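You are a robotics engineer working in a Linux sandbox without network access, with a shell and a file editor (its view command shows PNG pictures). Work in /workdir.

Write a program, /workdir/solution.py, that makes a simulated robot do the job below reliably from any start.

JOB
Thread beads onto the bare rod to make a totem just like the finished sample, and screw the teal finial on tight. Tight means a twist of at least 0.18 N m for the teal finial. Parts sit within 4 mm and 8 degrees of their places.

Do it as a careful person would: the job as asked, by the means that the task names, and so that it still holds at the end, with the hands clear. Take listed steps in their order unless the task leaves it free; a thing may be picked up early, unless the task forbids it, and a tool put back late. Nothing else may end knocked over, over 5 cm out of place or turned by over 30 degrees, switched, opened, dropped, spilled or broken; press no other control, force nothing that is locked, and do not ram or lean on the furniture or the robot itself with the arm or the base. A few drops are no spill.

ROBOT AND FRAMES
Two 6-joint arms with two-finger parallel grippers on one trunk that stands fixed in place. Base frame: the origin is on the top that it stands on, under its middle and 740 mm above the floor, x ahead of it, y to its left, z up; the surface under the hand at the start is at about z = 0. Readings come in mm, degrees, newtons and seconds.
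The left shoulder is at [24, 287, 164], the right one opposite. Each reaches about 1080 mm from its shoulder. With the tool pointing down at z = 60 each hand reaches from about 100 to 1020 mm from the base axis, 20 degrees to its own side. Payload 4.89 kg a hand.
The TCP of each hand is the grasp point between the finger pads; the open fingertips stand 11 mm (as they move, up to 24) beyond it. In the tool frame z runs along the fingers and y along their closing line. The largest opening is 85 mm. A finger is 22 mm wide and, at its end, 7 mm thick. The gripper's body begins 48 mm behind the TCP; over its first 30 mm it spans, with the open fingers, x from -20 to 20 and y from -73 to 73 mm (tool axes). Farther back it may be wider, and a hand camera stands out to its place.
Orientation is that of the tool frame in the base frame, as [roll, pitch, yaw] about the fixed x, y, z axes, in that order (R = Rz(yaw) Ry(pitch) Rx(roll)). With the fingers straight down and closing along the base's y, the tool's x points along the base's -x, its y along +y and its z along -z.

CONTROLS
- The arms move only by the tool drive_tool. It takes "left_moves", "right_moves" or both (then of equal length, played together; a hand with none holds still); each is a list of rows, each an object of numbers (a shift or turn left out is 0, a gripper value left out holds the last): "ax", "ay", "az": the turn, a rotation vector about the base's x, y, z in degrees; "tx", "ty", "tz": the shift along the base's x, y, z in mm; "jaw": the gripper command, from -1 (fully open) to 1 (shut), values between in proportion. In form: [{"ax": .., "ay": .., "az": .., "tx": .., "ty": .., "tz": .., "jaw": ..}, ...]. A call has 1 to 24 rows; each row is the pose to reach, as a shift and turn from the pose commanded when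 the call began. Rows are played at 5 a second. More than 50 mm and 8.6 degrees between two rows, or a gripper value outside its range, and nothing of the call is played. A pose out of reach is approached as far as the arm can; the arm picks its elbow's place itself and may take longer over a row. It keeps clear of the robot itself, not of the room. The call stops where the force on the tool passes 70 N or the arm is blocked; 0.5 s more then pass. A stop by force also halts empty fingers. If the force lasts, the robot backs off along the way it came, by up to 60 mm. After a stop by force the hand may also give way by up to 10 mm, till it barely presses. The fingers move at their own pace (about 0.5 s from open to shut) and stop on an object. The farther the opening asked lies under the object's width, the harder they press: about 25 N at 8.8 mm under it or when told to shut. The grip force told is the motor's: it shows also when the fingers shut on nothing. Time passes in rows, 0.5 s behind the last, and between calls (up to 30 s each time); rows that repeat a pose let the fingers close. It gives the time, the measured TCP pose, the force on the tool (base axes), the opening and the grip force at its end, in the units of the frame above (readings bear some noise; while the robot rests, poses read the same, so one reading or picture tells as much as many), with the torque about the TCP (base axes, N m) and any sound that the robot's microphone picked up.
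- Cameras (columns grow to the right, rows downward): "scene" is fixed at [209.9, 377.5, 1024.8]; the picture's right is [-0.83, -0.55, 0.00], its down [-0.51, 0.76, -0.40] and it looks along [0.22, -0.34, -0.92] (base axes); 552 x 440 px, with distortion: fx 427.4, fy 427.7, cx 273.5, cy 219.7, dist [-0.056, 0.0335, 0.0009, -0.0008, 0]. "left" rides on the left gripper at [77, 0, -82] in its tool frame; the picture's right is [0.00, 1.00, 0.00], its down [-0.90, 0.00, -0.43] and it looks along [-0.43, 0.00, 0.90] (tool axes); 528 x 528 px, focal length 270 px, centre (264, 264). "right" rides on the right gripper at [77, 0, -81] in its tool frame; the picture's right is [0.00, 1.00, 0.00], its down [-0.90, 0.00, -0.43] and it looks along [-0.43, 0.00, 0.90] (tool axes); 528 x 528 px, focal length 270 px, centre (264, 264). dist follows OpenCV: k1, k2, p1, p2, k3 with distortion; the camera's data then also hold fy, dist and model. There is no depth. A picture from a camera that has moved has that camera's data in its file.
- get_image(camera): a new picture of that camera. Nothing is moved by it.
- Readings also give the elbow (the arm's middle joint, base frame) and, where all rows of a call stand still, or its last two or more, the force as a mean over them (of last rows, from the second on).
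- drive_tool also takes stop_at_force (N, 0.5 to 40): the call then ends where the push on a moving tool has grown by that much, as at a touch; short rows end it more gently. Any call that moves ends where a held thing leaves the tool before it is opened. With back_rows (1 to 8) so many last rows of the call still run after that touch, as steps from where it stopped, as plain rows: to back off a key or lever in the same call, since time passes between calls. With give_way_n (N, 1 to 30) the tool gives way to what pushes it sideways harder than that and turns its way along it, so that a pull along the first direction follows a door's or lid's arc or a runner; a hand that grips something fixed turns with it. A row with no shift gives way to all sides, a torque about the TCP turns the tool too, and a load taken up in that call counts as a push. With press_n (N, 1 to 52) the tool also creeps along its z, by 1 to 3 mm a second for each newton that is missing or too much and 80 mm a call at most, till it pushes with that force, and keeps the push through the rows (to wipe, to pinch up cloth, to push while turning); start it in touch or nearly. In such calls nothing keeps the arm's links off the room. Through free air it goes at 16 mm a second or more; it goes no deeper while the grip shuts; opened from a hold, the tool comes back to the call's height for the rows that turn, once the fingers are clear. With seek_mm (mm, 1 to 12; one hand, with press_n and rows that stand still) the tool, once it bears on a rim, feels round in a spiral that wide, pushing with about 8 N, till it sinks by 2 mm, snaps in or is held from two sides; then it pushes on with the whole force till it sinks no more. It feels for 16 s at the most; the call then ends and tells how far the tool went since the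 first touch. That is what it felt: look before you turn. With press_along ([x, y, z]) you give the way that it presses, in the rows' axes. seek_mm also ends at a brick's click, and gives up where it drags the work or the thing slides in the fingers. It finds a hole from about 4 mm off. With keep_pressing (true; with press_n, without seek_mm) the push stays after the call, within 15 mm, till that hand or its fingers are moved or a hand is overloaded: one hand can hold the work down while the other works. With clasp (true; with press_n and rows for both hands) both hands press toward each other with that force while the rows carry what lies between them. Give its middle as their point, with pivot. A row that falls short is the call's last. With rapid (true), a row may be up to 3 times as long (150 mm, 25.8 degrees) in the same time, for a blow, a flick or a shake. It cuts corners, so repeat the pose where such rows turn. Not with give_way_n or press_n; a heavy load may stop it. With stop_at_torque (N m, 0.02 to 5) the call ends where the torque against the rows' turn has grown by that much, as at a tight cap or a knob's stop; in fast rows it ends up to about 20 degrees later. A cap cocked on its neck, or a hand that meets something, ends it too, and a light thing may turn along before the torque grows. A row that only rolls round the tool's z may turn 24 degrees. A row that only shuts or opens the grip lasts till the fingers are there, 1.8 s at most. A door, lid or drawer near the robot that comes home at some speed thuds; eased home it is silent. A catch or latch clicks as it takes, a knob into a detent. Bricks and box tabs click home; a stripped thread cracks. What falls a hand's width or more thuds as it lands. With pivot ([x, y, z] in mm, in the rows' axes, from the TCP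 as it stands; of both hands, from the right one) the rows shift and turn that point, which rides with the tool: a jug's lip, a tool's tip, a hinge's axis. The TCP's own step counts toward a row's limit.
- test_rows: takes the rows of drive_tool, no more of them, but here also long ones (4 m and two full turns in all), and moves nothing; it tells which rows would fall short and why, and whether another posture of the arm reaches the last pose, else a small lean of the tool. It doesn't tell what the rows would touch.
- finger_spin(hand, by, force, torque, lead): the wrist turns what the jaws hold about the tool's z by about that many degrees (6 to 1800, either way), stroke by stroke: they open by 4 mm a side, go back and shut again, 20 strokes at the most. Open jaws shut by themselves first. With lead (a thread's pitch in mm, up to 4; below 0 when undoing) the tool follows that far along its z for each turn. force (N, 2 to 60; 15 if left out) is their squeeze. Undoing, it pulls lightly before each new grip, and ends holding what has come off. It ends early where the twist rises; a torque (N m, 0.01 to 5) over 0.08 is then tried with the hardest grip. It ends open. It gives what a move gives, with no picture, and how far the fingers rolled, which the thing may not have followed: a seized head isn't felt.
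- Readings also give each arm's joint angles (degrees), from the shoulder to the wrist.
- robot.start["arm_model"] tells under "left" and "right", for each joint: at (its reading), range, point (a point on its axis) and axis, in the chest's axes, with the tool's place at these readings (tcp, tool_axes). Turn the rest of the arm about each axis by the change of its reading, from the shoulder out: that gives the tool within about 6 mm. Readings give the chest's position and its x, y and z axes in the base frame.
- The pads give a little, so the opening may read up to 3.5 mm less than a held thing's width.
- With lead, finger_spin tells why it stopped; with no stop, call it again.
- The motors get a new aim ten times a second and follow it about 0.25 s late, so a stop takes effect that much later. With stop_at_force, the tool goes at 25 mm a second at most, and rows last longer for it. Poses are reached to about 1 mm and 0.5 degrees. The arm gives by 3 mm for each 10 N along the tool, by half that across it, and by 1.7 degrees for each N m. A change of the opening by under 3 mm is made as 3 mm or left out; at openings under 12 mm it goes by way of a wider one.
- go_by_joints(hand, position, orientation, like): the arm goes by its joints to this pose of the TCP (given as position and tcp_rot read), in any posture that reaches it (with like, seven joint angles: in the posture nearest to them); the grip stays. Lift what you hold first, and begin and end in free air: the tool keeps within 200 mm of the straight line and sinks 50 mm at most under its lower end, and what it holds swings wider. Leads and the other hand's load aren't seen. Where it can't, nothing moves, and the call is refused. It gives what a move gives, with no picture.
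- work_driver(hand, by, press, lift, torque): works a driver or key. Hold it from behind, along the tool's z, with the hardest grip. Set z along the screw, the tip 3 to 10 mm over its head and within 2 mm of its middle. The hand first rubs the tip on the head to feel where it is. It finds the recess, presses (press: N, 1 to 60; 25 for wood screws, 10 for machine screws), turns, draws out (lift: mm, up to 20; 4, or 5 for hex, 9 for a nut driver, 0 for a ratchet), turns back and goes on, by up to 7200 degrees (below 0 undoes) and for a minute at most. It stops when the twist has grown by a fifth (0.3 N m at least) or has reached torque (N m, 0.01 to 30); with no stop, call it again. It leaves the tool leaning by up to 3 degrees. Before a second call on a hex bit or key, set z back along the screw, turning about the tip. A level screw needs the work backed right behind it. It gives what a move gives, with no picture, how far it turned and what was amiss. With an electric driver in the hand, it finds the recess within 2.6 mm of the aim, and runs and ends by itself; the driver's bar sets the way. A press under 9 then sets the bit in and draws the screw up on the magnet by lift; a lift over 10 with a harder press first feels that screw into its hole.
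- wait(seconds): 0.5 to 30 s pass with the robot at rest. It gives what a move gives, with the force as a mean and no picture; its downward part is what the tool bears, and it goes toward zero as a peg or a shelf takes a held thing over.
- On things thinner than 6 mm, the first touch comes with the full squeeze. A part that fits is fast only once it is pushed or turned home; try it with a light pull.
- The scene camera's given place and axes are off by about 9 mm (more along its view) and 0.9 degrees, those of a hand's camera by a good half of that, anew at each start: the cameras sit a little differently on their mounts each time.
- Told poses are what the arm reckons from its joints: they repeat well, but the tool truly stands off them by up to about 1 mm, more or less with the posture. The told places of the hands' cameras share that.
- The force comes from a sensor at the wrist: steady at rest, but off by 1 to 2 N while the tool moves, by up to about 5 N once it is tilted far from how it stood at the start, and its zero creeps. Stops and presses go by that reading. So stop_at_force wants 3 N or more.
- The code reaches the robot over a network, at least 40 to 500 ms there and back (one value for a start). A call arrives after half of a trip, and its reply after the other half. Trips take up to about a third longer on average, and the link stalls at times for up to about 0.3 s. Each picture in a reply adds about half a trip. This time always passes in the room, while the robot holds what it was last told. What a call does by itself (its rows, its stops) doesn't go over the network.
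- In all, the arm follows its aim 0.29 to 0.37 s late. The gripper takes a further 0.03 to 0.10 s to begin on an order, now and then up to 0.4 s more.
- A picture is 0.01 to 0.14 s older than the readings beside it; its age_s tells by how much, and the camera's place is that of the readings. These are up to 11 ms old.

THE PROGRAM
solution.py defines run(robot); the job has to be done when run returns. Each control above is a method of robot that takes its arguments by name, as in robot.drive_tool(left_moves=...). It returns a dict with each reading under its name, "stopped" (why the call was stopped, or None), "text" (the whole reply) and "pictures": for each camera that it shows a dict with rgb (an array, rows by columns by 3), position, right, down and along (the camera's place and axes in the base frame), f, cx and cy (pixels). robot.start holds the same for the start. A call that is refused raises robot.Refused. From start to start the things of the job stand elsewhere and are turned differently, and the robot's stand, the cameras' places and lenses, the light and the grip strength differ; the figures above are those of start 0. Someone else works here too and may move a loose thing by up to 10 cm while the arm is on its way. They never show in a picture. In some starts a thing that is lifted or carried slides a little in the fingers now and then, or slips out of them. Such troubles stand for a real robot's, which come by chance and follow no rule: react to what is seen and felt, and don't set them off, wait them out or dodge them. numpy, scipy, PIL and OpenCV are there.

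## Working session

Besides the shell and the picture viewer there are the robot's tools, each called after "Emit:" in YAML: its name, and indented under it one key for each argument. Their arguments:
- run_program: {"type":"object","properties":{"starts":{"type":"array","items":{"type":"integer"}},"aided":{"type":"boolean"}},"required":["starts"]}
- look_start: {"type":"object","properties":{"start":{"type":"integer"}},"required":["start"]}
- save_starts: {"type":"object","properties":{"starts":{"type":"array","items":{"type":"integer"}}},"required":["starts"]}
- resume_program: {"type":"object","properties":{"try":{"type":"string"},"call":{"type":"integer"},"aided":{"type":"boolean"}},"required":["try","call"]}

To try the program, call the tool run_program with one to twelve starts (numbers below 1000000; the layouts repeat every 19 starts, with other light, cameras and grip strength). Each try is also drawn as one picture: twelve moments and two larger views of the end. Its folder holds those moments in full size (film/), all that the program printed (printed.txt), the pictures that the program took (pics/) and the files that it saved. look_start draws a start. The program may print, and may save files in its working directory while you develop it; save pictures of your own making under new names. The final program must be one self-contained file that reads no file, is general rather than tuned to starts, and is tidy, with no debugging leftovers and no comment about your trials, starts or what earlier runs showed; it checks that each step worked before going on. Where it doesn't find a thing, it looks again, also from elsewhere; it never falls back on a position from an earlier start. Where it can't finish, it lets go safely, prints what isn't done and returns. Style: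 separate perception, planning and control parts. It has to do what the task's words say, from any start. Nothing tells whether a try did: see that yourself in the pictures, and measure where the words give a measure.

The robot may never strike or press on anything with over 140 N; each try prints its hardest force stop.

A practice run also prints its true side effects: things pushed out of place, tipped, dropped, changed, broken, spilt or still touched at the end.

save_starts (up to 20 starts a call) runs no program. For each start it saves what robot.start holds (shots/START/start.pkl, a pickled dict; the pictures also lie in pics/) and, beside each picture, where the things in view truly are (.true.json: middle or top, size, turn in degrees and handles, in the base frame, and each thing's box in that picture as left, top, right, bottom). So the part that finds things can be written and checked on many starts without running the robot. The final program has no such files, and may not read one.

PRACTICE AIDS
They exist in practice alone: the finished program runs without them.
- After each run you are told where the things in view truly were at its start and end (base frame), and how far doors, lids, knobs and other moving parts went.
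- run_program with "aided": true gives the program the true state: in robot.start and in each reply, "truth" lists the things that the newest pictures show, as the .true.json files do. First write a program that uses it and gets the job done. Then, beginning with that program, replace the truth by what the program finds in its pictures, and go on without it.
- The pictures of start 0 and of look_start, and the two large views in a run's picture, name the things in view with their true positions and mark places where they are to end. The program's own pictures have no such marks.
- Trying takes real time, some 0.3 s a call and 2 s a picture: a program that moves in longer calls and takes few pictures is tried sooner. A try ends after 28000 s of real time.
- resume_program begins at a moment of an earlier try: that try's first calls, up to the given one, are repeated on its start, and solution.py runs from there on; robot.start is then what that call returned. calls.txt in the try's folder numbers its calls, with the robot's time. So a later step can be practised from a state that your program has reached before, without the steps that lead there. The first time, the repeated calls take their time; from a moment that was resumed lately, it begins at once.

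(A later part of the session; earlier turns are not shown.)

View /workdir/tmp/a.png

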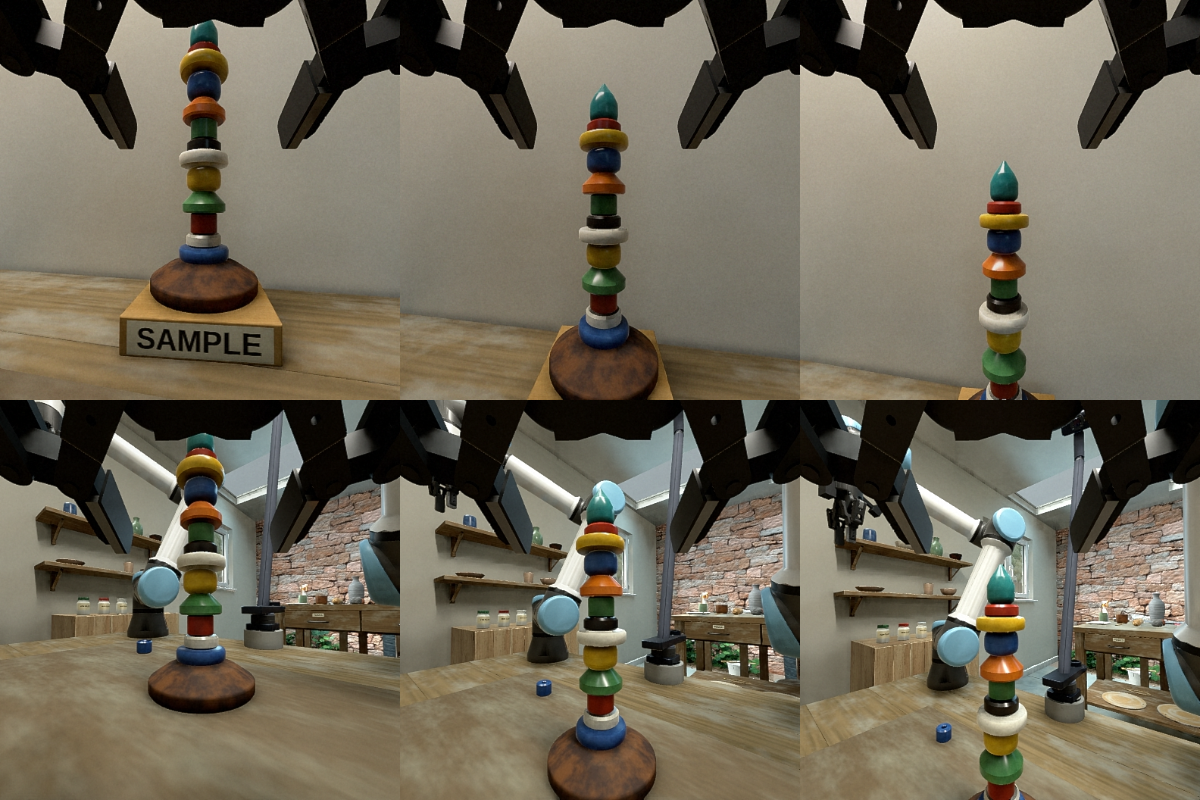

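Emit:
run_program:
  starts: [5016,5017,5018,5019,5020,5021,5022,5023,5024]

```text
start 5016: the program ran to its end; ended at 952 s after 400 calls; force stops 0; side effects: none; picture: runs/033_start5016/film.png
truly, at the start (base frame, mm): totem foot middle [334.0, 23.0, 155.0], turned -89.0 degrees; blue disc bead middle [469.0, -1.0, 20.0], turned 29.0 degrees; white ring bead middle [449.0, -105.0, 19.0], turned -53.0 degrees; red drum bead middle [160.0, -64.0, 17.0], turned -23.0 degrees; green cone bead middle [241.0, -333.0, 24.0], turned -90.0 degrees; yellow ball bead middle [376.0, 388.0, 26.0], turned 41.0 degrees; white disc bead middle [299.0, -115.0, 20.0], turned 75.0 degrees; black ring bead middle [413.0, 162.0, 19.0], turned 96.0 degrees; green drum bead middle [407.0, -181.0, 24.0], turned 48.0 degrees; orange cone bead middle [417.0, 232.0, 24.0], turned -11.0 degrees; blue ball bead middle [134.0, 21.0, 14.0], turned 5.0 degrees; yellow disc bead middle [332.0, 148.0, 20.0], turned -89.0 degrees; red ring bead middle [428.0, -323.0, 19.0], turned -160.0 degrees; teal finial middle [338.0, -192.0, 36.0], turned 91.0 degrees; finished sample totem middle [597.0, -198.0, 177.0], turned -98.0 degrees; bead board middle [334.0, 23.0, 6.0], turned -89.0 degrees
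truly, at the end (base frame, mm): totem foot middle [334.0, 23.0, 155.0], turned -90.0 degrees; blue disc bead middle [334.0, 22.0, 51.0], turned -64.0 degrees; white ring bead middle [334.0, 23.0, 66.0], turned -106.0 degrees; red drum bead middle [334.0, 22.0, 85.0], turned 1.0 degrees; green cone bead middle [333.0, 24.0, 109.0], turned 136.0 degrees; yellow ball bead middle [333.0, 22.0, 135.0], turned 126.0 degrees; white disc bead middle [334.0, 22.0, 156.0], turned 70.0 degrees; black ring bead middle [333.0, 22.0, 170.0], turned 61.0 degrees; green drum bead middle [333.0, 22.0, 189.0], turned -148.0 degrees; orange cone bead middle [333.0, 23.0, 213.0], turned -46.0 degrees; blue ball bead middle [334.0, 23.0, 239.0], turned 8.0 degrees; yellow disc bead middle [333.0, 22.0, 261.0], turned -105.0 degrees; red ring bead middle [334.0, 22.0, 275.0], turned -136.0 degrees; teal finial middle [334.0, 23.0, 306.0], turned 16.0 degrees
The sample, from the bottom up: blue disc, white ring, red drum, green cone, yellow ball, white disc, black ring, green drum, orange cone, blue ball, yellow disc, red ring, teal finial
Trouble: the fingers shut to 0 mm at the red drum.
The finial took a twist of 0.31 N m.
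The totem matches the sample.

start 5017: the program ran to its end; ended at 871 s after 375 calls; force stops 0; side effects: none; picture: runs/033_start5017/film.png
truly, at the start (base frame, mm): totem foot middle [352.0, 19.0, 155.0], turned -1.0 degrees; blue disc bead middle [473.0, 214.0, 20.0], turned -170.0 degrees; white ring bead middle [384.0, -102.0, 19.0], turned -122.0 degrees; red drum bead middle [187.0, 40.0, 12.0], turned 45.0 degrees; green cone bead middle [216.0, -196.0, 24.0], turned 179.0 degrees; yellow ball bead middle [370.0, 373.0, 26.0], turned 12.0 degrees; white disc bead middle [509.0, -21.0, 20.0], turned -69.0 degrees; black ring bead middle [395.0, 120.0, 19.0], turned 174.0 degrees; green drum bead middle [426.0, -180.0, 24.0], turned -130.0 degrees; orange cone bead middle [341.0, 239.0, 24.0], turned 58.0 degrees; blue ball bead middle [229.0, -15.0, 26.0], turned -88.0 degrees; yellow disc bead middle [494.0, 84.0, 20.0], turned -173.0 degrees; red ring bead middle [331.0, -288.0, 19.0], turned -15.0 degrees; teal finial middle [332.0, -178.0, 26.0], turned -7.0 degrees; finished sample totem middle [652.0, -147.0, 177.0], turned -97.0 degrees; bead board middle [375.0, 25.0, 6.0], turned -90.0 degrees
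truly, at the end (base frame, mm): totem foot middle [352.0, 19.0, 155.0], turned -2.0 degrees; blue disc bead middle [352.0, 18.0, 51.0], turned 159.0 degrees; white ring bead middle [351.0, 19.0, 66.0], turned -114.0 degrees; red drum bead middle [351.0, 18.0, 85.0], turned 51.0 degrees; green cone bead middle [352.0, 19.0, 109.0], turned 155.0 degrees; yellow ball bead middle [352.0, 19.0, 135.0], turned 107.0 degrees; white disc bead middle [352.0, 19.0, 156.0], turned -84.0 degrees; black ring bead middle [352.0, 19.0, 170.0], turned 159.0 degrees; green drum bead middle [353.0, 19.0, 189.0], turned -146.0 degrees; orange cone bead middle [351.0, 18.0, 213.0], turned 53.0 degrees; blue ball bead middle [352.0, 18.0, 239.0], turned -133.0 degrees; yellow disc bead middle [352.0, 18.0, 261.0], turned -178.0 degrees; red ring bead middle [352.0, 18.0, 275.0], turned 159.0 degrees; teal finial middle [352.0, 19.0, 306.0], turned 7.0 degrees
The sample, from the bottom up: blue disc, white ring, red drum, green cone, yellow ball, white disc, black ring, green drum, orange cone, blue ball, yellow disc, red ring, teal finial
The finial took a twist of 0.68 N m.
The totem matches the sample.

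start 5018: the program ran to its end; ended at 858 s after 362 calls; force stops 0; side effects: none; picture: runs/033_start5018/film.png
truly, at the start (base frame, mm): totem foot middle [375.0, 75.0, 155.0], turned -90.0 degrees; blue disc bead middle [475.0, 290.0, 20.0], turned -90.0 degrees; white ring bead middle [475.0, -50.0, 19.0], turned -90.0 degrees; red drum bead middle [248.0, 176.0, 24.0], turned -166.0 degrees; green cone bead middle [206.0, -254.0, 21.0], turned -152.0 degrees; yellow ball bead middle [384.0, 473.0, 19.0], turned -174.0 degrees; white disc bead middle [496.0, 33.0, 20.0], turned -66.0 degrees; black ring bead middle [390.0, 178.0, 19.0], turned 92.0 degrees; green drum bead middle [469.0, -117.0, 24.0], turned 62.0 degrees; orange cone bead middle [379.0, 276.0, 24.0], turned 8.0 degrees; blue ball bead middle [248.0, 48.0, 26.0], turned -58.0 degrees; yellow disc bead middle [399.0, -62.0, 20.0], turned 77.0 degrees; red ring bead middle [428.0, -253.0, 19.0], turned 162.0 degrees; teal finial middle [329.0, -51.0, 26.0], turned -102.0 degrees; finished sample totem middle [644.0, -21.0, 177.0], turned -103.0 degrees; green ball bead middle [275.0, 290.0, 26.0], turned -90.0 degrees
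truly, at the end (base frame, mm): totem foot middle [375.0, 75.0, 155.0], turned -91.0 degrees; blue disc bead middle [375.0, 76.0, 51.0], turned -122.0 degrees; white ring bead middle [375.0, 75.0, 66.0], turned -71.0 degrees; red drum bead middle [376.0, 74.0, 85.0], turned -138.0 degrees; green cone bead middle [375.0, 76.0, 109.0], turned 95.0 degrees; yellow ball bead middle [374.0, 74.0, 135.0], turned -152.0 degrees; white disc bead middle [374.0, 75.0, 156.0], turned -121.0 degrees; black ring bead middle [375.0, 75.0, 170.0], turned 79.0 degrees; green drum bead middle [375.0, 75.0, 189.0], turned 87.0 degrees; orange cone bead middle [374.0, 75.0, 213.0], turned -7.0 degrees; blue ball bead middle [375.0, 74.0, 239.0], turned -72.0 degrees; yellow disc bead middle [375.0, 75.0, 261.0], turned 82.0 degrees; red ring bead middle [375.0, 75.0, 275.0], turned -164.0 degrees; teal finial middle [375.0, 75.0, 306.0], turned -124.0 degrees
The sample, from the bottom up: blue disc, white ring, red drum, green cone, yellow ball, white disc, black ring, green drum, orange cone, blue ball, yellow disc, red ring, teal finial
The finial took a twist of 0.41 N m.
The totem matches the sample.

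start 5019: the program ran to its end; ended at 876 s after 376 calls; force stops 0; side effects: none; picture: runs/033_start5019/film.png
truly, at the start (base frame, mm): totem foot middle [321.0, 3.0, 155.0], turned -8.0 degrees; blue disc bead middle [465.0, 209.0, 20.0], turned 87.0 degrees; white ring bead middle [493.0, 139.0, 19.0], turned -96.0 degrees; red drum bead middle [224.0, 115.0, 24.0], turned -4.0 degrees; green cone bead middle [225.0, -304.0, 24.0], turned -74.0 degrees; yellow ball bead middle [454.0, 445.0, 14.0], turned 99.0 degrees; white disc bead middle [359.0, -138.0, 20.0], turned -31.0 degrees; black ring bead middle [476.0, 51.0, 19.0], turned -49.0 degrees; green drum bead middle [449.0, -174.0, 24.0], turned -69.0 degrees; orange cone bead middle [371.0, 234.0, 24.0], turned -89.0 degrees; blue ball bead middle [200.0, -112.0, 14.0], turned 20.0 degrees; yellow disc bead middle [373.0, 144.0, 20.0], turned -89.0 degrees; red ring bead middle [327.0, -304.0, 19.0], turned 164.0 degrees; teal finial middle [498.0, -33.0, 26.0], turned 26.0 degrees; finished sample totem middle [647.0, -142.0, 177.0], turned -80.0 degrees; bead board middle [376.0, 19.0, 6.0], turned -89.0 degrees
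truly, at the end (base frame, mm): totem foot middle [321.0, 3.0, 155.0], turned -9.0 degrees; blue disc bead middle [320.0, 4.0, 51.0], turned 126.0 degrees; white ring bead middle [321.0, 4.0, 66.0], turned -40.0 degrees; red drum bead middle [322.0, 2.0, 85.0], turned 13.0 degrees; green cone bead middle [320.0, 4.0, 109.0], turned -157.0 degrees; yellow ball bead middle [320.0, 2.0, 135.0], turned -176.0 degrees; white disc bead middle [322.0, 3.0, 156.0], turned -26.0 degrees; black ring bead middle [321.0, 2.0, 170.0], turned -64.0 degrees; green drum bead middle [321.0, 4.0, 189.0], turned -45.0 degrees; orange cone bead middle [321.0, 2.0, 213.0], turned -113.0 degrees; blue ball bead middle [320.0, 3.0, 239.0], turned -14.0 degrees; yellow disc bead middle [320.0, 3.0, 261.0], turned -105.0 degrees; red ring bead middle [321.0, 4.0, 275.0], turned -32.0 degrees; teal finial middle [321.0, 3.0, 306.0], turned 140.0 degrees
The sample, from the bottom up: blue disc, white ring, red drum, green cone, yellow ball, white disc, black ring, green drum, orange cone, blue ball, yellow disc, red ring, teal finial
The finial took a twist of 0.36 N m.
The totem matches the sample.

start 5020: the program ran to its end; ended at 904 s after 390 calls; force stops 0; side effects: none; picture: runs/033_start5020/film.png
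truly, at the start (base frame, mm): totem foot middle [365.0, 74.0, 155.0], turned -90.0 degrees; blue disc bead middle [507.0, 261.0, 20.0], turned -63.0 degrees; white ring bead middle [486.0, 11.0, 19.0], turned -164.0 degrees; red drum bead middle [269.0, 28.0, 24.0], turned -178.0 degrees; green cone bead middle [172.0, -262.0, 12.0], turned 154.0 degrees; yellow ball bead middle [496.0, 377.0, 26.0], turned 34.0 degrees; white disc bead middle [378.0, -53.0, 20.0], turned -90.0 degrees; black ring bead middle [468.0, 188.0, 19.0], turned 101.0 degrees; green drum bead middle [458.0, -77.0, 24.0], turned -35.0 degrees; orange cone bead middle [365.0, 289.0, 24.0], turned -90.0 degrees; blue ball bead middle [299.0, -32.0, 26.0], turned -63.0 degrees; yellow disc bead middle [339.0, 203.0, 20.0], turned 149.0 degrees; red ring bead middle [503.0, -198.0, 19.0], turned -94.0 degrees; teal finial middle [365.0, -141.0, 36.0], turned 90.0 degrees; finished sample totem middle [634.0, -122.0, 177.0], turned -67.0 degrees; blue drum bead middle [265.0, -141.0, 24.0], turned -90.0 degrees
truly, at the end (base frame, mm): totem foot middle [365.0, 75.0, 155.0], turned -91.0 degrees; blue disc bead middle [365.0, 75.0, 51.0], turned -94.0 degrees; white ring bead middle [366.0, 75.0, 66.0], turned -166.0 degrees; red drum bead middle [365.0, 76.0, 85.0], turned 150.0 degrees; green cone bead middle [365.0, 76.0, 109.0], turned 20.0 degrees; yellow ball bead middle [365.0, 75.0, 135.0], turned -10.0 degrees; white disc bead middle [365.0, 76.0, 156.0], turned -75.0 degrees; black ring bead middle [364.0, 74.0, 170.0], turned 86.0 degrees; green drum bead middle [365.0, 75.0, 189.0], turned -30.0 degrees; orange cone bead middle [365.0, 75.0, 213.0], turned -105.0 degrees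; blue ball bead middle [365.0, 75.0, 239.0], turned -29.0 degrees; yellow disc bead middle [366.0, 75.0, 261.0], turned 136.0 degrees; red ring bead middle [365.0, 76.0, 275.0], turned -89.0 degrees; teal finial middle [365.0, 75.0, 306.0], turned 8.0 degrees
The sample, from the bottom up: blue disc, white ring, red drum, green cone, yellow ball, white disc, black ring, green drum, orange cone, blue ball, yellow disc, red ring, teal finial
Trouble: the blue ball is not where it was seen.
The finial took a twist of 0.29 N m.
The totem matches the sample.

start 5021: the program ran to its end; ended at 970 s after 393 calls; force stops 0; side effects: none; picture: runs/033_start5021/film.png
truly, at the start (base frame, mm): totem foot middle [394.0, 10.0, 155.0], turned 86.0 degrees; blue disc bead middle [498.0, 240.0, 20.0], turned 129.0 degrees; white ring bead middle [490.0, -130.0, 19.0], turned 87.0 degrees; red drum bead middle [272.0, -40.0, 24.0], turned -47.0 degrees; green cone bead middle [304.0, -281.0, 24.0], turned -92.0 degrees; yellow ball bead middle [347.0, 428.0, 19.0], turned -171.0 degrees; white disc bead middle [365.0, -99.0, 20.0], turned -88.0 degrees; black ring bead middle [459.0, 153.0, 19.0], turned -88.0 degrees; green drum bead middle [480.0, -185.0, 24.0], turned -175.0 degrees; orange cone bead middle [356.0, 240.0, 24.0], turned -88.0 degrees; blue ball bead middle [174.0, -68.0, 14.0], turned 144.0 degrees; yellow disc bead middle [348.0, 156.0, 20.0], turned 49.0 degrees; red ring bead middle [476.0, -316.0, 19.0], turned 159.0 degrees; teal finial middle [368.0, -189.0, 36.0], turned 92.0 degrees; finished sample totem middle [643.0, -202.0, 177.0], turned -81.0 degrees; bead board middle [362.0, 25.0, 6.0], turned -88.0 degrees
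truly, at the end (base frame, mm): totem foot middle [395.0, 11.0, 155.0], turned 84.0 degrees; blue disc bead middle [395.0, 11.0, 51.0], turned 46.0 degrees; white ring bead middle [394.0, 11.0, 66.0], turned 104.0 degrees; red drum bead middle [394.0, 11.0, 85.0], turned -50.0 degrees; green cone bead middle [394.0, 12.0, 109.0], turned 76.0 degrees; yellow ball bead middle [394.0, 12.0, 135.0], turned 126.0 degrees; white disc bead middle [394.0, 12.0, 156.0], turned -76.0 degrees; black ring bead middle [394.0, 11.0, 170.0], turned -104.0 degrees; green drum bead middle [395.0, 11.0, 189.0], turned -100.0 degrees; orange cone bead middle [395.0, 11.0, 213.0], turned -107.0 degrees; blue ball bead middle [394.0, 12.0, 239.0], turned 107.0 degrees; yellow disc bead middle [395.0, 11.0, 261.0], turned 32.0 degrees; red ring bead middle [395.0, 11.0, 275.0], turned -154.0 degrees; teal finial middle [395.0, 11.0, 306.0], turned 10.0 degrees
The sample, from the bottom up: blue disc, white ring, red drum, green cone, yellow ball, white disc, black ring, green drum, orange cone, blue ball, yellow disc, red ring, teal finial
Trouble: the white ring has left the left hand.
The finial took a twist of 0.38 N m.
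The totem matches the sample.

start 5022: the program ran to its end; ended at 1113 s after 517 calls; force stops 0; side effects: none; picture: runs/033_start5022/film.png
truly, at the start (base frame, mm): totem foot middle [375.0, 25.0, 155.0], turned -90.0 degrees; blue disc bead middle [507.0, 232.0, 20.0], turned -141.0 degrees; white ring bead middle [476.0, -80.0, 19.0], turned 22.0 degrees; red drum bead middle [248.0, -126.0, 24.0], turned 115.0 degrees; green cone bead middle [249.0, -258.0, 24.0], turned 77.0 degrees; yellow ball bead middle [465.0, 329.0, 26.0], turned -173.0 degrees; white disc bead middle [487.0, 72.0, 20.0], turned 140.0 degrees; black ring bead middle [475.0, 150.0, 19.0], turned -90.0 degrees; green drum bead middle [520.0, -167.0, 24.0], turned -133.0 degrees; orange cone bead middle [392.0, 243.0, 24.0], turned 89.0 degrees; blue ball bead middle [191.0, -151.0, 14.0], turned 102.0 degrees; yellow disc bead middle [364.0, 163.0, 20.0], turned 123.0 degrees; red ring bead middle [385.0, -375.0, 7.0], turned -2.0 degrees; teal finial middle [383.0, -75.0, 26.0], turned -98.0 degrees; bead board middle [375.0, 25.0, 6.0], turned -90.0 degrees; finished sample totem middle [646.0, -143.0, 177.0], turned -81.0 degrees
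truly, at the end (base frame, mm): totem foot middle [359.0, 23.0, 155.0], turned -116.0 degrees; blue disc bead middle [359.0, 23.0, 51.0], turned 162.0 degrees; white ring bead middle [358.0, 23.0, 66.0], turned -55.0 degrees; red drum bead middle [359.0, 23.0, 85.0], turned 16.0 degrees; green cone bead middle [359.0, 24.0, 109.0], turned -122.0 degrees; yellow ball bead middle [358.0, 23.0, 135.0], turned 118.0 degrees; white disc bead middle [360.0, 24.0, 156.0], turned 100.0 degrees; black ring bead middle [358.0, 23.0, 170.0], turned -140.0 degrees; green drum bead middle [358.0, 22.0, 189.0], turned -114.0 degrees; orange cone bead middle [359.0, 22.0, 213.0], turned 42.0 degrees; blue ball bead middle [359.0, 23.0, 239.0], turned 32.0 degrees; yellow disc bead middle [358.0, 23.0, 261.0], turned 82.0 degrees; red ring bead middle [358.0, 23.0, 275.0], turned 147.0 degrees; teal finial middle [359.0, 23.0, 306.0], turned 130.0 degrees
The sample, from the bottom up: blue disc, white ring, red drum, green cone, yellow ball, white disc, black ring, green drum, orange cone, blue ball, yellow disc, red ring, teal finial
Trouble: the red drum has left the left hand.
The finial took a twist of 0.26 N m.
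Trouble: the totem does not look like the sample.
The totem matches the sample.

start 5023: the program ran to its end; ended at 1098 s after 422 calls; force stops 0; side effects: none; picture: runs/033_start5023/film.png
truly, at the start (base frame, mm): totem foot middle [375.0, 75.0, 155.0], turned -90.0 degrees; blue disc bead middle [475.0, 290.0, 20.0], turned -90.0 degrees; white ring bead middle [443.0, -83.0, 19.0], turned -122.0 degrees; red drum bead middle [186.0, 227.0, 15.0], turned 87.0 degrees; green cone bead middle [190.0, -254.0, 12.0], turned 130.0 degrees; yellow ball bead middle [396.0, 358.0, 26.0], turned 77.0 degrees; white disc bead middle [375.0, -50.0, 20.0], turned -90.0 degrees; black ring bead middle [480.0, 86.0, 19.0], turned -174.0 degrees; green drum bead middle [513.0, -28.0, 24.0], turned -93.0 degrees; orange cone bead middle [378.0, 187.0, 24.0], turned 18.0 degrees; blue ball bead middle [193.0, 111.0, 14.0], turned 125.0 degrees; yellow disc bead middle [508.0, 188.0, 20.0], turned 131.0 degrees; red ring bead middle [372.0, -201.0, 19.0], turned 170.0 degrees; teal finial middle [349.0, -124.0, 26.0], turned -158.0 degrees; finished sample totem middle [647.0, -55.0, 177.0], turned -96.0 degrees; green ball bead middle [275.0, 290.0, 26.0], turned -90.0 degrees
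truly, at the end (base frame, mm): totem foot middle [375.0, 75.0, 155.0], turned -92.0 degrees; blue disc bead middle [374.0, 76.0, 51.0], turned -112.0 degrees; white ring bead middle [375.0, 75.0, 66.0], turned -106.0 degrees; red drum bead middle [375.0, 76.0, 85.0], turned -18.0 degrees; green cone bead middle [374.0, 76.0, 109.0], turned 113.0 degrees; yellow ball bead middle [374.0, 75.0, 135.0], turned 39.0 degrees; white disc bead middle [375.0, 76.0, 156.0], turned -107.0 degrees; black ring bead middle [374.0, 76.0, 170.0], turned 179.0 degrees; green drum bead middle [375.0, 77.0, 189.0], turned -30.0 degrees; orange cone bead middle [374.0, 76.0, 213.0], turned 0.0 degrees; blue ball bead middle [375.0, 75.0, 239.0], turned 138.0 degrees; yellow disc bead middle [374.0, 76.0, 261.0], turned 113.0 degrees; red ring bead middle [374.0, 76.0, 275.0], turned -178.0 degrees; teal finial middle [375.0, 75.0, 306.0], turned -134.0 degrees
The sample, from the bottom up: blue disc, white ring, red drum, green cone, yellow ball, white disc, black ring, green drum, orange cone, blue ball, yellow disc, red ring, teal finial
The finial took a twist of 0.32 N m.
The totem matches the sample.

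start 5024: the program ran to its end; ended at 1015 s after 448 calls; force stops 0; side effects: none; picture: runs/033_start5024/film.png
truly, at the start (base frame, mm): totem foot middle [443.0, 87.0, 155.0], turned -104.0 degrees; blue disc bead middle [425.0, 290.0, 20.0], turned -90.0 degrees; white ring bead middle [461.0, -73.0, 19.0], turned -10.0 degrees; red drum bead middle [138.0, 38.0, 15.0], turned -91.0 degrees; green cone bead middle [250.0, -261.0, 24.0], turned 88.0 degrees; yellow ball bead middle [411.0, 366.0, 26.0], turned -110.0 degrees; white disc bead middle [325.0, -50.0, 20.0], turned -90.0 degrees; black ring bead middle [432.0, 220.0, 19.0], turned 18.0 degrees; green drum bead middle [261.0, -60.0, 24.0], turned 75.0 degrees; orange cone bead middle [282.0, 62.0, 24.0], turned 29.0 degrees; blue ball bead middle [140.0, 3.0, 14.0], turned -147.0 degrees; yellow disc bead middle [282.0, 189.0, 20.0], turned -149.0 degrees; red ring bead middle [412.0, -266.0, 19.0], turned -3.0 degrees; teal finial middle [341.0, -135.0, 26.0], turned -73.0 degrees; finished sample totem middle [606.0, -70.0, 177.0], turned -89.0 degrees; bead board middle [325.0, 75.0, 6.0], turned -90.0 degrees
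truly, at the end (base frame, mm): totem foot middle [443.0, 86.0, 155.0], turned -106.0 degrees; blue disc bead middle [443.0, 85.0, 51.0], turned -122.0 degrees; white ring bead middle [442.0, 86.0, 66.0], turned 53.0 degrees; red drum bead middle [443.0, 85.0, 85.0], turned -126.0 degrees; green cone bead middle [442.0, 86.0, 109.0], turned -118.0 degrees; yellow ball bead middle [442.0, 85.0, 135.0], turned -144.0 degrees; white disc bead middle [442.0, 85.0, 156.0], turned 164.0 degrees; black ring bead middle [442.0, 85.0, 170.0], turned -8.0 degrees; green drum bead middle [442.0, 85.0, 189.0], turned 79.0 degrees; orange cone bead middle [442.0, 85.0, 213.0], turned 33.0 degrees; blue ball bead middle [442.0, 85.0, 239.0], turned -113.0 degrees; yellow disc bead middle [442.0, 85.0, 261.0], turned -136.0 degrees; red ring bead middle [442.0, 85.0, 275.0], turned -29.0 degrees; teal finial middle [443.0, 86.0, 306.0], turned -124.0 degrees
The sample, from the bottom up: blue disc, white ring, red drum, green cone, yellow ball, white disc, black ring, green drum, orange cone, blue ball, yellow disc, red ring, teal finial
Trouble: the teal finial is not where it was seen.
The finial took a twist of 0.47 N m.
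The totem matches the sample.
```

```bash
cd /workdir && ls && ls runs | tail -20 && cmp final.py solution.py && wc -l solution.py
```

```text
__pycache__
aided_tail.py
all.txt
build.py
calib_test.py
crops.py
data_tail.py
e1.py
e2.py
e3.py
e4.py
e5.py
ed.py
fake.py
fin_tail.py
fin_tail2.py
fin_tail3.py
fin_tail4.py
fin_tail5.py
fin_tail6.py
fin_tail7.py
fin_tail8.py
final.py
lib0.py
log_tail.py
meas.py
mk_sv.py
pdev.py
pics
runs
sheet.py
shots
solution.py
src
stage_tail.py
start0
sv
t1.py
t10.py
t11.py
t12.py
t13.py
t14.py
t15.py
t16.py
t17.py
t18.py
t19.py
t2.py
t20.py
t21.py
t22.py
t23.py
t24.py
t25.py
t26.py
t27.py
t28.py
t29.py
t3.py
t4.py
t5.py
t6.py
t7.py
t8.py
t9.py
t_cmp.py
t_cov.py
t_dry.py
t_feat.py
t_feat2.py
t_kin.py
t_outline.py
t_plan.py
t_sv.py
tmp
032_start120
032_start121
032_start122
032_start123
032_start124
032_start125
032_start126
032_start127
032_start128
032_start129
032_start130
033_start5016
033_start5017
033_start5018
033_start5019
033_start5020
033_start5021
033_start5022
033_start5023
033_start5024
1869 solution.py
```

```bash
cd /workdir && grep -n "def tighten" -A 130 src/e_job.py | head -260; ls runs/033_start5022; cat runs/033_start5022/printed.txt | tail -40
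```

```text
397:    def tighten(self, side):
398-        """Turns the finial on in small steps until it is hard on its seat; gives the greatest twist that it held.
399-
400-        The hand yields to sideways pushes, which would rock the totem.
401-        If the pads slip early, each new grip begins with a brisk turn, in which they pass on more twist.
402-        """
403-        hands, best = self.hands, 0.0
404-        for attempt, height in enumerate(self.TIGHTENING_HEIGHTS):
405-            hands.set_opening(side, 2 * FINIAL.radius + GRIP_SLACK)
406-            unwound = self.planner.arms[side].pose(hands.joints[side] * [1, 1, 1, 1, 1, 0])
407-            hands.shift(side, (self.scene.stack_top[2] + height - hands.aim[side].place[2]) * UP)
408-            hands.swivel(side, turn_between(hands.aim[side].frame, unwound.frame)[2] + 90)
409-            zero, push = (hands.wrench(side) + hands.wrench(side)) / 2, (0.0, 0.0)
410-            hands.squeeze(side, 30.0)
411-            if attempt:
412-                hands.swivel(side, -115.0, rapid=True)
413-            for _ in range(12 if attempt else 24):
414-                hands.swivel(side, -5.0, self.YIELD * np.append(push, 0))
415-                *push, twist = hands.wrench(side) - zero
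416-                best = max(best, abs(twist))
417-                if best > 1.45 * self.TIGHT:
418-                    return best
419-                if hands.pose(side).place[2] > hands.aim[side].place[2] + 3.8:
420-                    break
421-        return best
422-
423-
424-def run(robot):
425-    job = Job(robot)
426-    try:
427-        job.do()
428-    except job.failures as trouble:
429-        print(f"Stopped: {trouble}.")
430-        job.give_up()
431-        print(f"Not done: {job.undone()}.")
432-    else:
433-        print("The totem matches the sample." if job.finial_tight else f"Not done: {job.undone()}.")
calls.txt
film
film.png
pics
printed.txt
solution.py
The sample, from the bottom up: blue disc, white ring, red drum, green cone, yellow ball, white disc, black ring, green drum, orange cone, blue ball, yellow disc, red ring, teal finial
Trouble: the red drum has left the left hand.
The finial took a twist of 0.26 N m.
Trouble: the totem does not look like the sample.
The totem matches the sample.
```

```bash
cd /workdir && sed -n 300,400p src/e_job.py; tail -150 runs/033_start5022/calls.txt | cut -c1-200; ls runs/033_start5022/film runs/033_start5022/pics | tail -60
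```

```text
                taken_off = hands.held[side] is not None and not hands.shift(side, rise * UP, step=2, stop_at_force=10)
            if not taken_off:
                self.release(side, shape)
            raise

    def find_hole(self, side):
        """Lowers a held part over the rod's tip, feeling for the hole if the tip is in the way."""
        hands = self.hands

        def sunk():
            return self.scene.rod_tip[2] - hands.load(side).at_height(0)[2]

        if hands.shift(side, (sunk() - 5.5) * UP, step=1.2, settle=2, stop_at_force=4):
            hands.press_down(side, 8)
        if sunk() < 3.5:
            hands.press_down(side, 8, seek_mm=5)
        if sunk() < 3.5:
            raise Trouble(f"the hole of the {hands.held[side].name} did not find the rod")

    def thread_bead(self, kind):
        """Threads a bead, unless it is gone from the table and is seen on the stack already."""
        if self.lying_about(kind) is not None or not self.is_on_stack(kind):
            side = self.fetch(kind)
            self.carry_to_rod(side)
            with self.working_on_rod(side):
                self.find_hole(side)
                self.seat_bead(side)
            self.release(side, kind[1])
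            if not self.is_on_stack(kind, side):
                raise Trouble(f"the {kind[0]} {kind[1].name} is not seen on the stack")
        self.scene.stack.append(kind)

    def seat_bead(self, side):
        """Slides a bead down the rod until the stack bears it, which is early if it has sunk in the fingers."""
        for tolerance in (3.5, 3.5, 12.0, 12.0):
            height = self.lower(side, self.scene.stack_top[2])
            if height is not None and height < tolerance:
                return
            if not self.has_slid(side):
                if height is None:
                    raise Trouble("the stack was not felt at its height")
                self.hands.press_down(side, 10, give_way_n=2)
        raise Trouble("a bead sticks on the rod")

    # ---- the finial

    def screw_on_finial(self):
        side = self.start_finial() if self.lying_about(self.pattern[-1]) else self.regain_finial()
        try:
            self.spin_down(side)
            twist = self.tighten(side)
        finally:
            self.scene.foot.centre[:2] = self.hands.pose(side).place[:2]
            self.release(side, FINIAL)
        self.scene.stack.append(self.pattern[-1])
        self.finial_tight = twist > 1.15 * self.TIGHT
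        print(f"The finial took a twist of {twist:.2f} N m.")

    def start_finial(self):
        """Sets the finial onto the start of its thread, and tells which hand holds it there."""
        side = self.fetch(self.pattern[-1])
        self.carry_to_rod(side)
        held = self.hands.held[side]
        if np.hypot(*held.at_height(0)[:2]) > 3 or angle_between(held.axis, -UP) > 4:
            raise Trouble("the finial sits askew in the fingers")
        with self.working_on_rod(side):
            self.find_hole(side)
            if self.lower(side, self.scene.stack_top[2] + THREAD_LENGTH) is None:
                raise Trouble("the finial did not meet the thread")
        self.finial_travel = 0.0
        return side

    def regain_finial(self):
        """Looks on the rod for a finial that is not on the table, grips it there and tells with which hand."""
        level = self.scene.stack_top[2] + max(THREAD_LENGTH - self.finial_travel, 0)
        finial = standing(*self.pattern[-1], self.scene.foot.centre, level)
        self.scene.loose.append(finial)
        side = self.grip(finial, self.planner.threading_grasps(finial))
        self.lower(side, level)
        return side

    def spin_down(self, side):
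        """Runs the finial down its thread until it bears on the top bead; if it binds early, starts it anew."""
        for _ in range(10):
            stiff, turned = self.hands.spin(side, 720, force=20, torque=1.2 * self.TIGHT, lead=THREAD_PITCH)
            self.finial_travel += turned / 360 * THREAD_PITCH
            if stiff and self.finial_travel > 0.6 * THREAD_LENGTH:
                return
            if self.finial_travel > 1.3 * THREAD_LENGTH:
                break
            if stiff:
                self.hands.spin(side, -180 - 360 * self.finial_travel / THREAD_PITCH, force=30, lead=-THREAD_PITCH)
                self.hands.press_down(side, 4)
                self.finial_travel = 0.0
        self.finial_travel = 0.0
        raise Trouble("the finial did not run down its thread")

    def tighten(self, side):
        """Turns the finial on in small steps until it is hard on its seat; gives the greatest twist that it held.

        The hand yields to sideways pushes, which would rock the totem.
368 894.2 s wait
369 895.4 s wait
370 896.5 s drive_tool
371 897.6 s wait
372 898.7 s wait
373 899.9 s wait
374 901.0 s drive_tool
375 902.1 s wait
376 903.2 s wait
377 904.4 s wait
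378 905.5 s drive_tool
379 906.6 s wait
380 907.7 s wait
381 908.8 s wait
382 910.0 s drive_tool
383 911.1 s wait
384 912.2 s wait
385 913.3 s wait
386 914.5 s drive_tool
387 915.6 s wait
388 916.7 s wait
389 917.8 s wait
390 919.0 s drive_tool
391 920.1 s wait
392 921.2 s wait
393 922.4 s wait
394 923.5 s drive_tool
395 924.6 s wait
396 925.7 s wait
397 926.8 s wait
398 928.0 s drive_tool
399 929.1 s wait
400 930.2 s wait
401 931.3 s wait
402 932.5 s drive_tool
403 933.6 s wait
404 934.7 s wait
405 935.8 s wait
406 937.0 s drive_tool
407 938.1 s wait
408 939.2 s wait
409 940.3 s wait
410 941.5 s drive_tool
411 942.6 s wait
412 943.7 s wait
413 944.8 s wait
414 946.0 s drive_tool
415 947.1 s wait
416 948.2 s wait
417 949.3 s wait
418 950.5 s drive_tool
419 951.6 s wait
420 952.7 s wait
421 953.8 s wait
422 954.9 s drive_tool
423 956.1 s wait
424 957.2 s wait
425 958.3 s wait
426 959.6 s drive_tool
427 960.6 s drive_tool
428 964.7 s drive_tool
429 965.8 s wait
430 967.0 s wait
431 968.1 s wait
432 969.2 s wait
433 970.3 s wait
434 971.4 s wait
435 972.8 s drive_tool
436 974.7 s drive_tool
437 975.9 s drive_tool
438 977.0 s wait
439 978.1 s wait
440 979.2 s wait
441 980.4 s drive_tool
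442 981.5 s wait
443 982.6 s wait
444 983.7 s wait
445 984.8 s drive_tool
446 986.0 s wait
447 987.1 s wait
448 988.2 s wait
449 989.4 s drive_tool
450 990.5 s wait
451 991.6 s wait
452 992.7 s wait
453 993.9 s drive_tool
454 995.0 s wait
455 996.1 s wait
456 997.2 s wait
457 998.3 s drive_tool
458 999.5 s wait
459 1000.6 s wait
460 1001.7 s wait
461 1002.8 s drive_tool
462 1004.0 s wait
463 1005.1 s wait
464 1006.2 s wait
465 1008.4 s drive_tool
466 1010.5 s drive_tool
467 1014.8 s drive_tool
468 1020.2 s drive_tool
469 1020.3 s get_image
470 1022.2 s drive_tool
471 1022.4 s get_image
472 1024.3 s drive_tool
473 1024.4 s get_image
474 1031.5 s drive_tool
475 1036.6 s drive_tool
476 1036.8 s get_image
477 1038.7 s drive_tool
478 1038.8 s get_image
479 1040.7 s drive_tool
480 1040.8 s get_image
481 1048.0 s drive_tool
482 1048.1 s get_image
483 1051.6 s drive_tool
484 1051.7 s get_image
485 1054.7 s drive_tool
486 1054.8 s get_image
487 1057.1 s drive_tool
488 1057.2 s get_image
489 1059.2 s drive_tool
490 1059.3 s get_image
491 1062.6 s drive_tool
492 1062.7 s get_image
493 1066.5 s drive_tool
494 1066.7 s get_image
495 1069.4 s drive_tool
496 1071.1 s drive_tool
497 1071.2 s get_image
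498 1074.7 s drive_tool
499 1074.8 s get_image
500 1077.8 s drive_tool
501 1078.0 s get_image
502 1080.2 s drive_tool
503 1080.3 s get_image
504 1082.3 s drive_tool
505 1082.5 s get_image
506 1085.7 s drive_tool
507 1085.8 s get_image
508 1089.7 s drive_tool
509 1089.8 s get_image
510 1100.8 s drive_tool
511 1101.8 s drive_tool
512 1101.9 s get_image
513 1103.8 s drive_tool
514 1103.9 s get_image
515 1105.8 s drive_tool
516 1106.0 s get_image
517 1113.1 s drive_tool
318_right.json
318_right.png
325_right.json
325_right.png
330_left.json
330_left.png
337_left.json
337_left.png
343_left.json
343_left.png
348_right.json
348_right.png
355_right.json
355_right.png
519_left.json
519_left.png
521_left.json
521_left.png
523_left.json
523_left.png
526_right.json
526_right.png
528_right.json
528_right.png
530_right.json
530_right.png
532_right.json
532_right.png
534_right.json
534_right.png
536_right.json
536_right.png
538_right.json
538_right.png
541_right.json
541_right.png
543_right.json
543_right.png
545_right.json
545_right.png
548_left.json
548_left.png
550_left.json
550_left.png
552_left.json
552_left.png
554_left.json
554_left.png
556_left.json
556_left.png
558_left.json
558_left.png
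560_left.json
560_left.png
563_left.json
563_left.png
565_left.json
565_left.png
567_left.json
567_left.png
```

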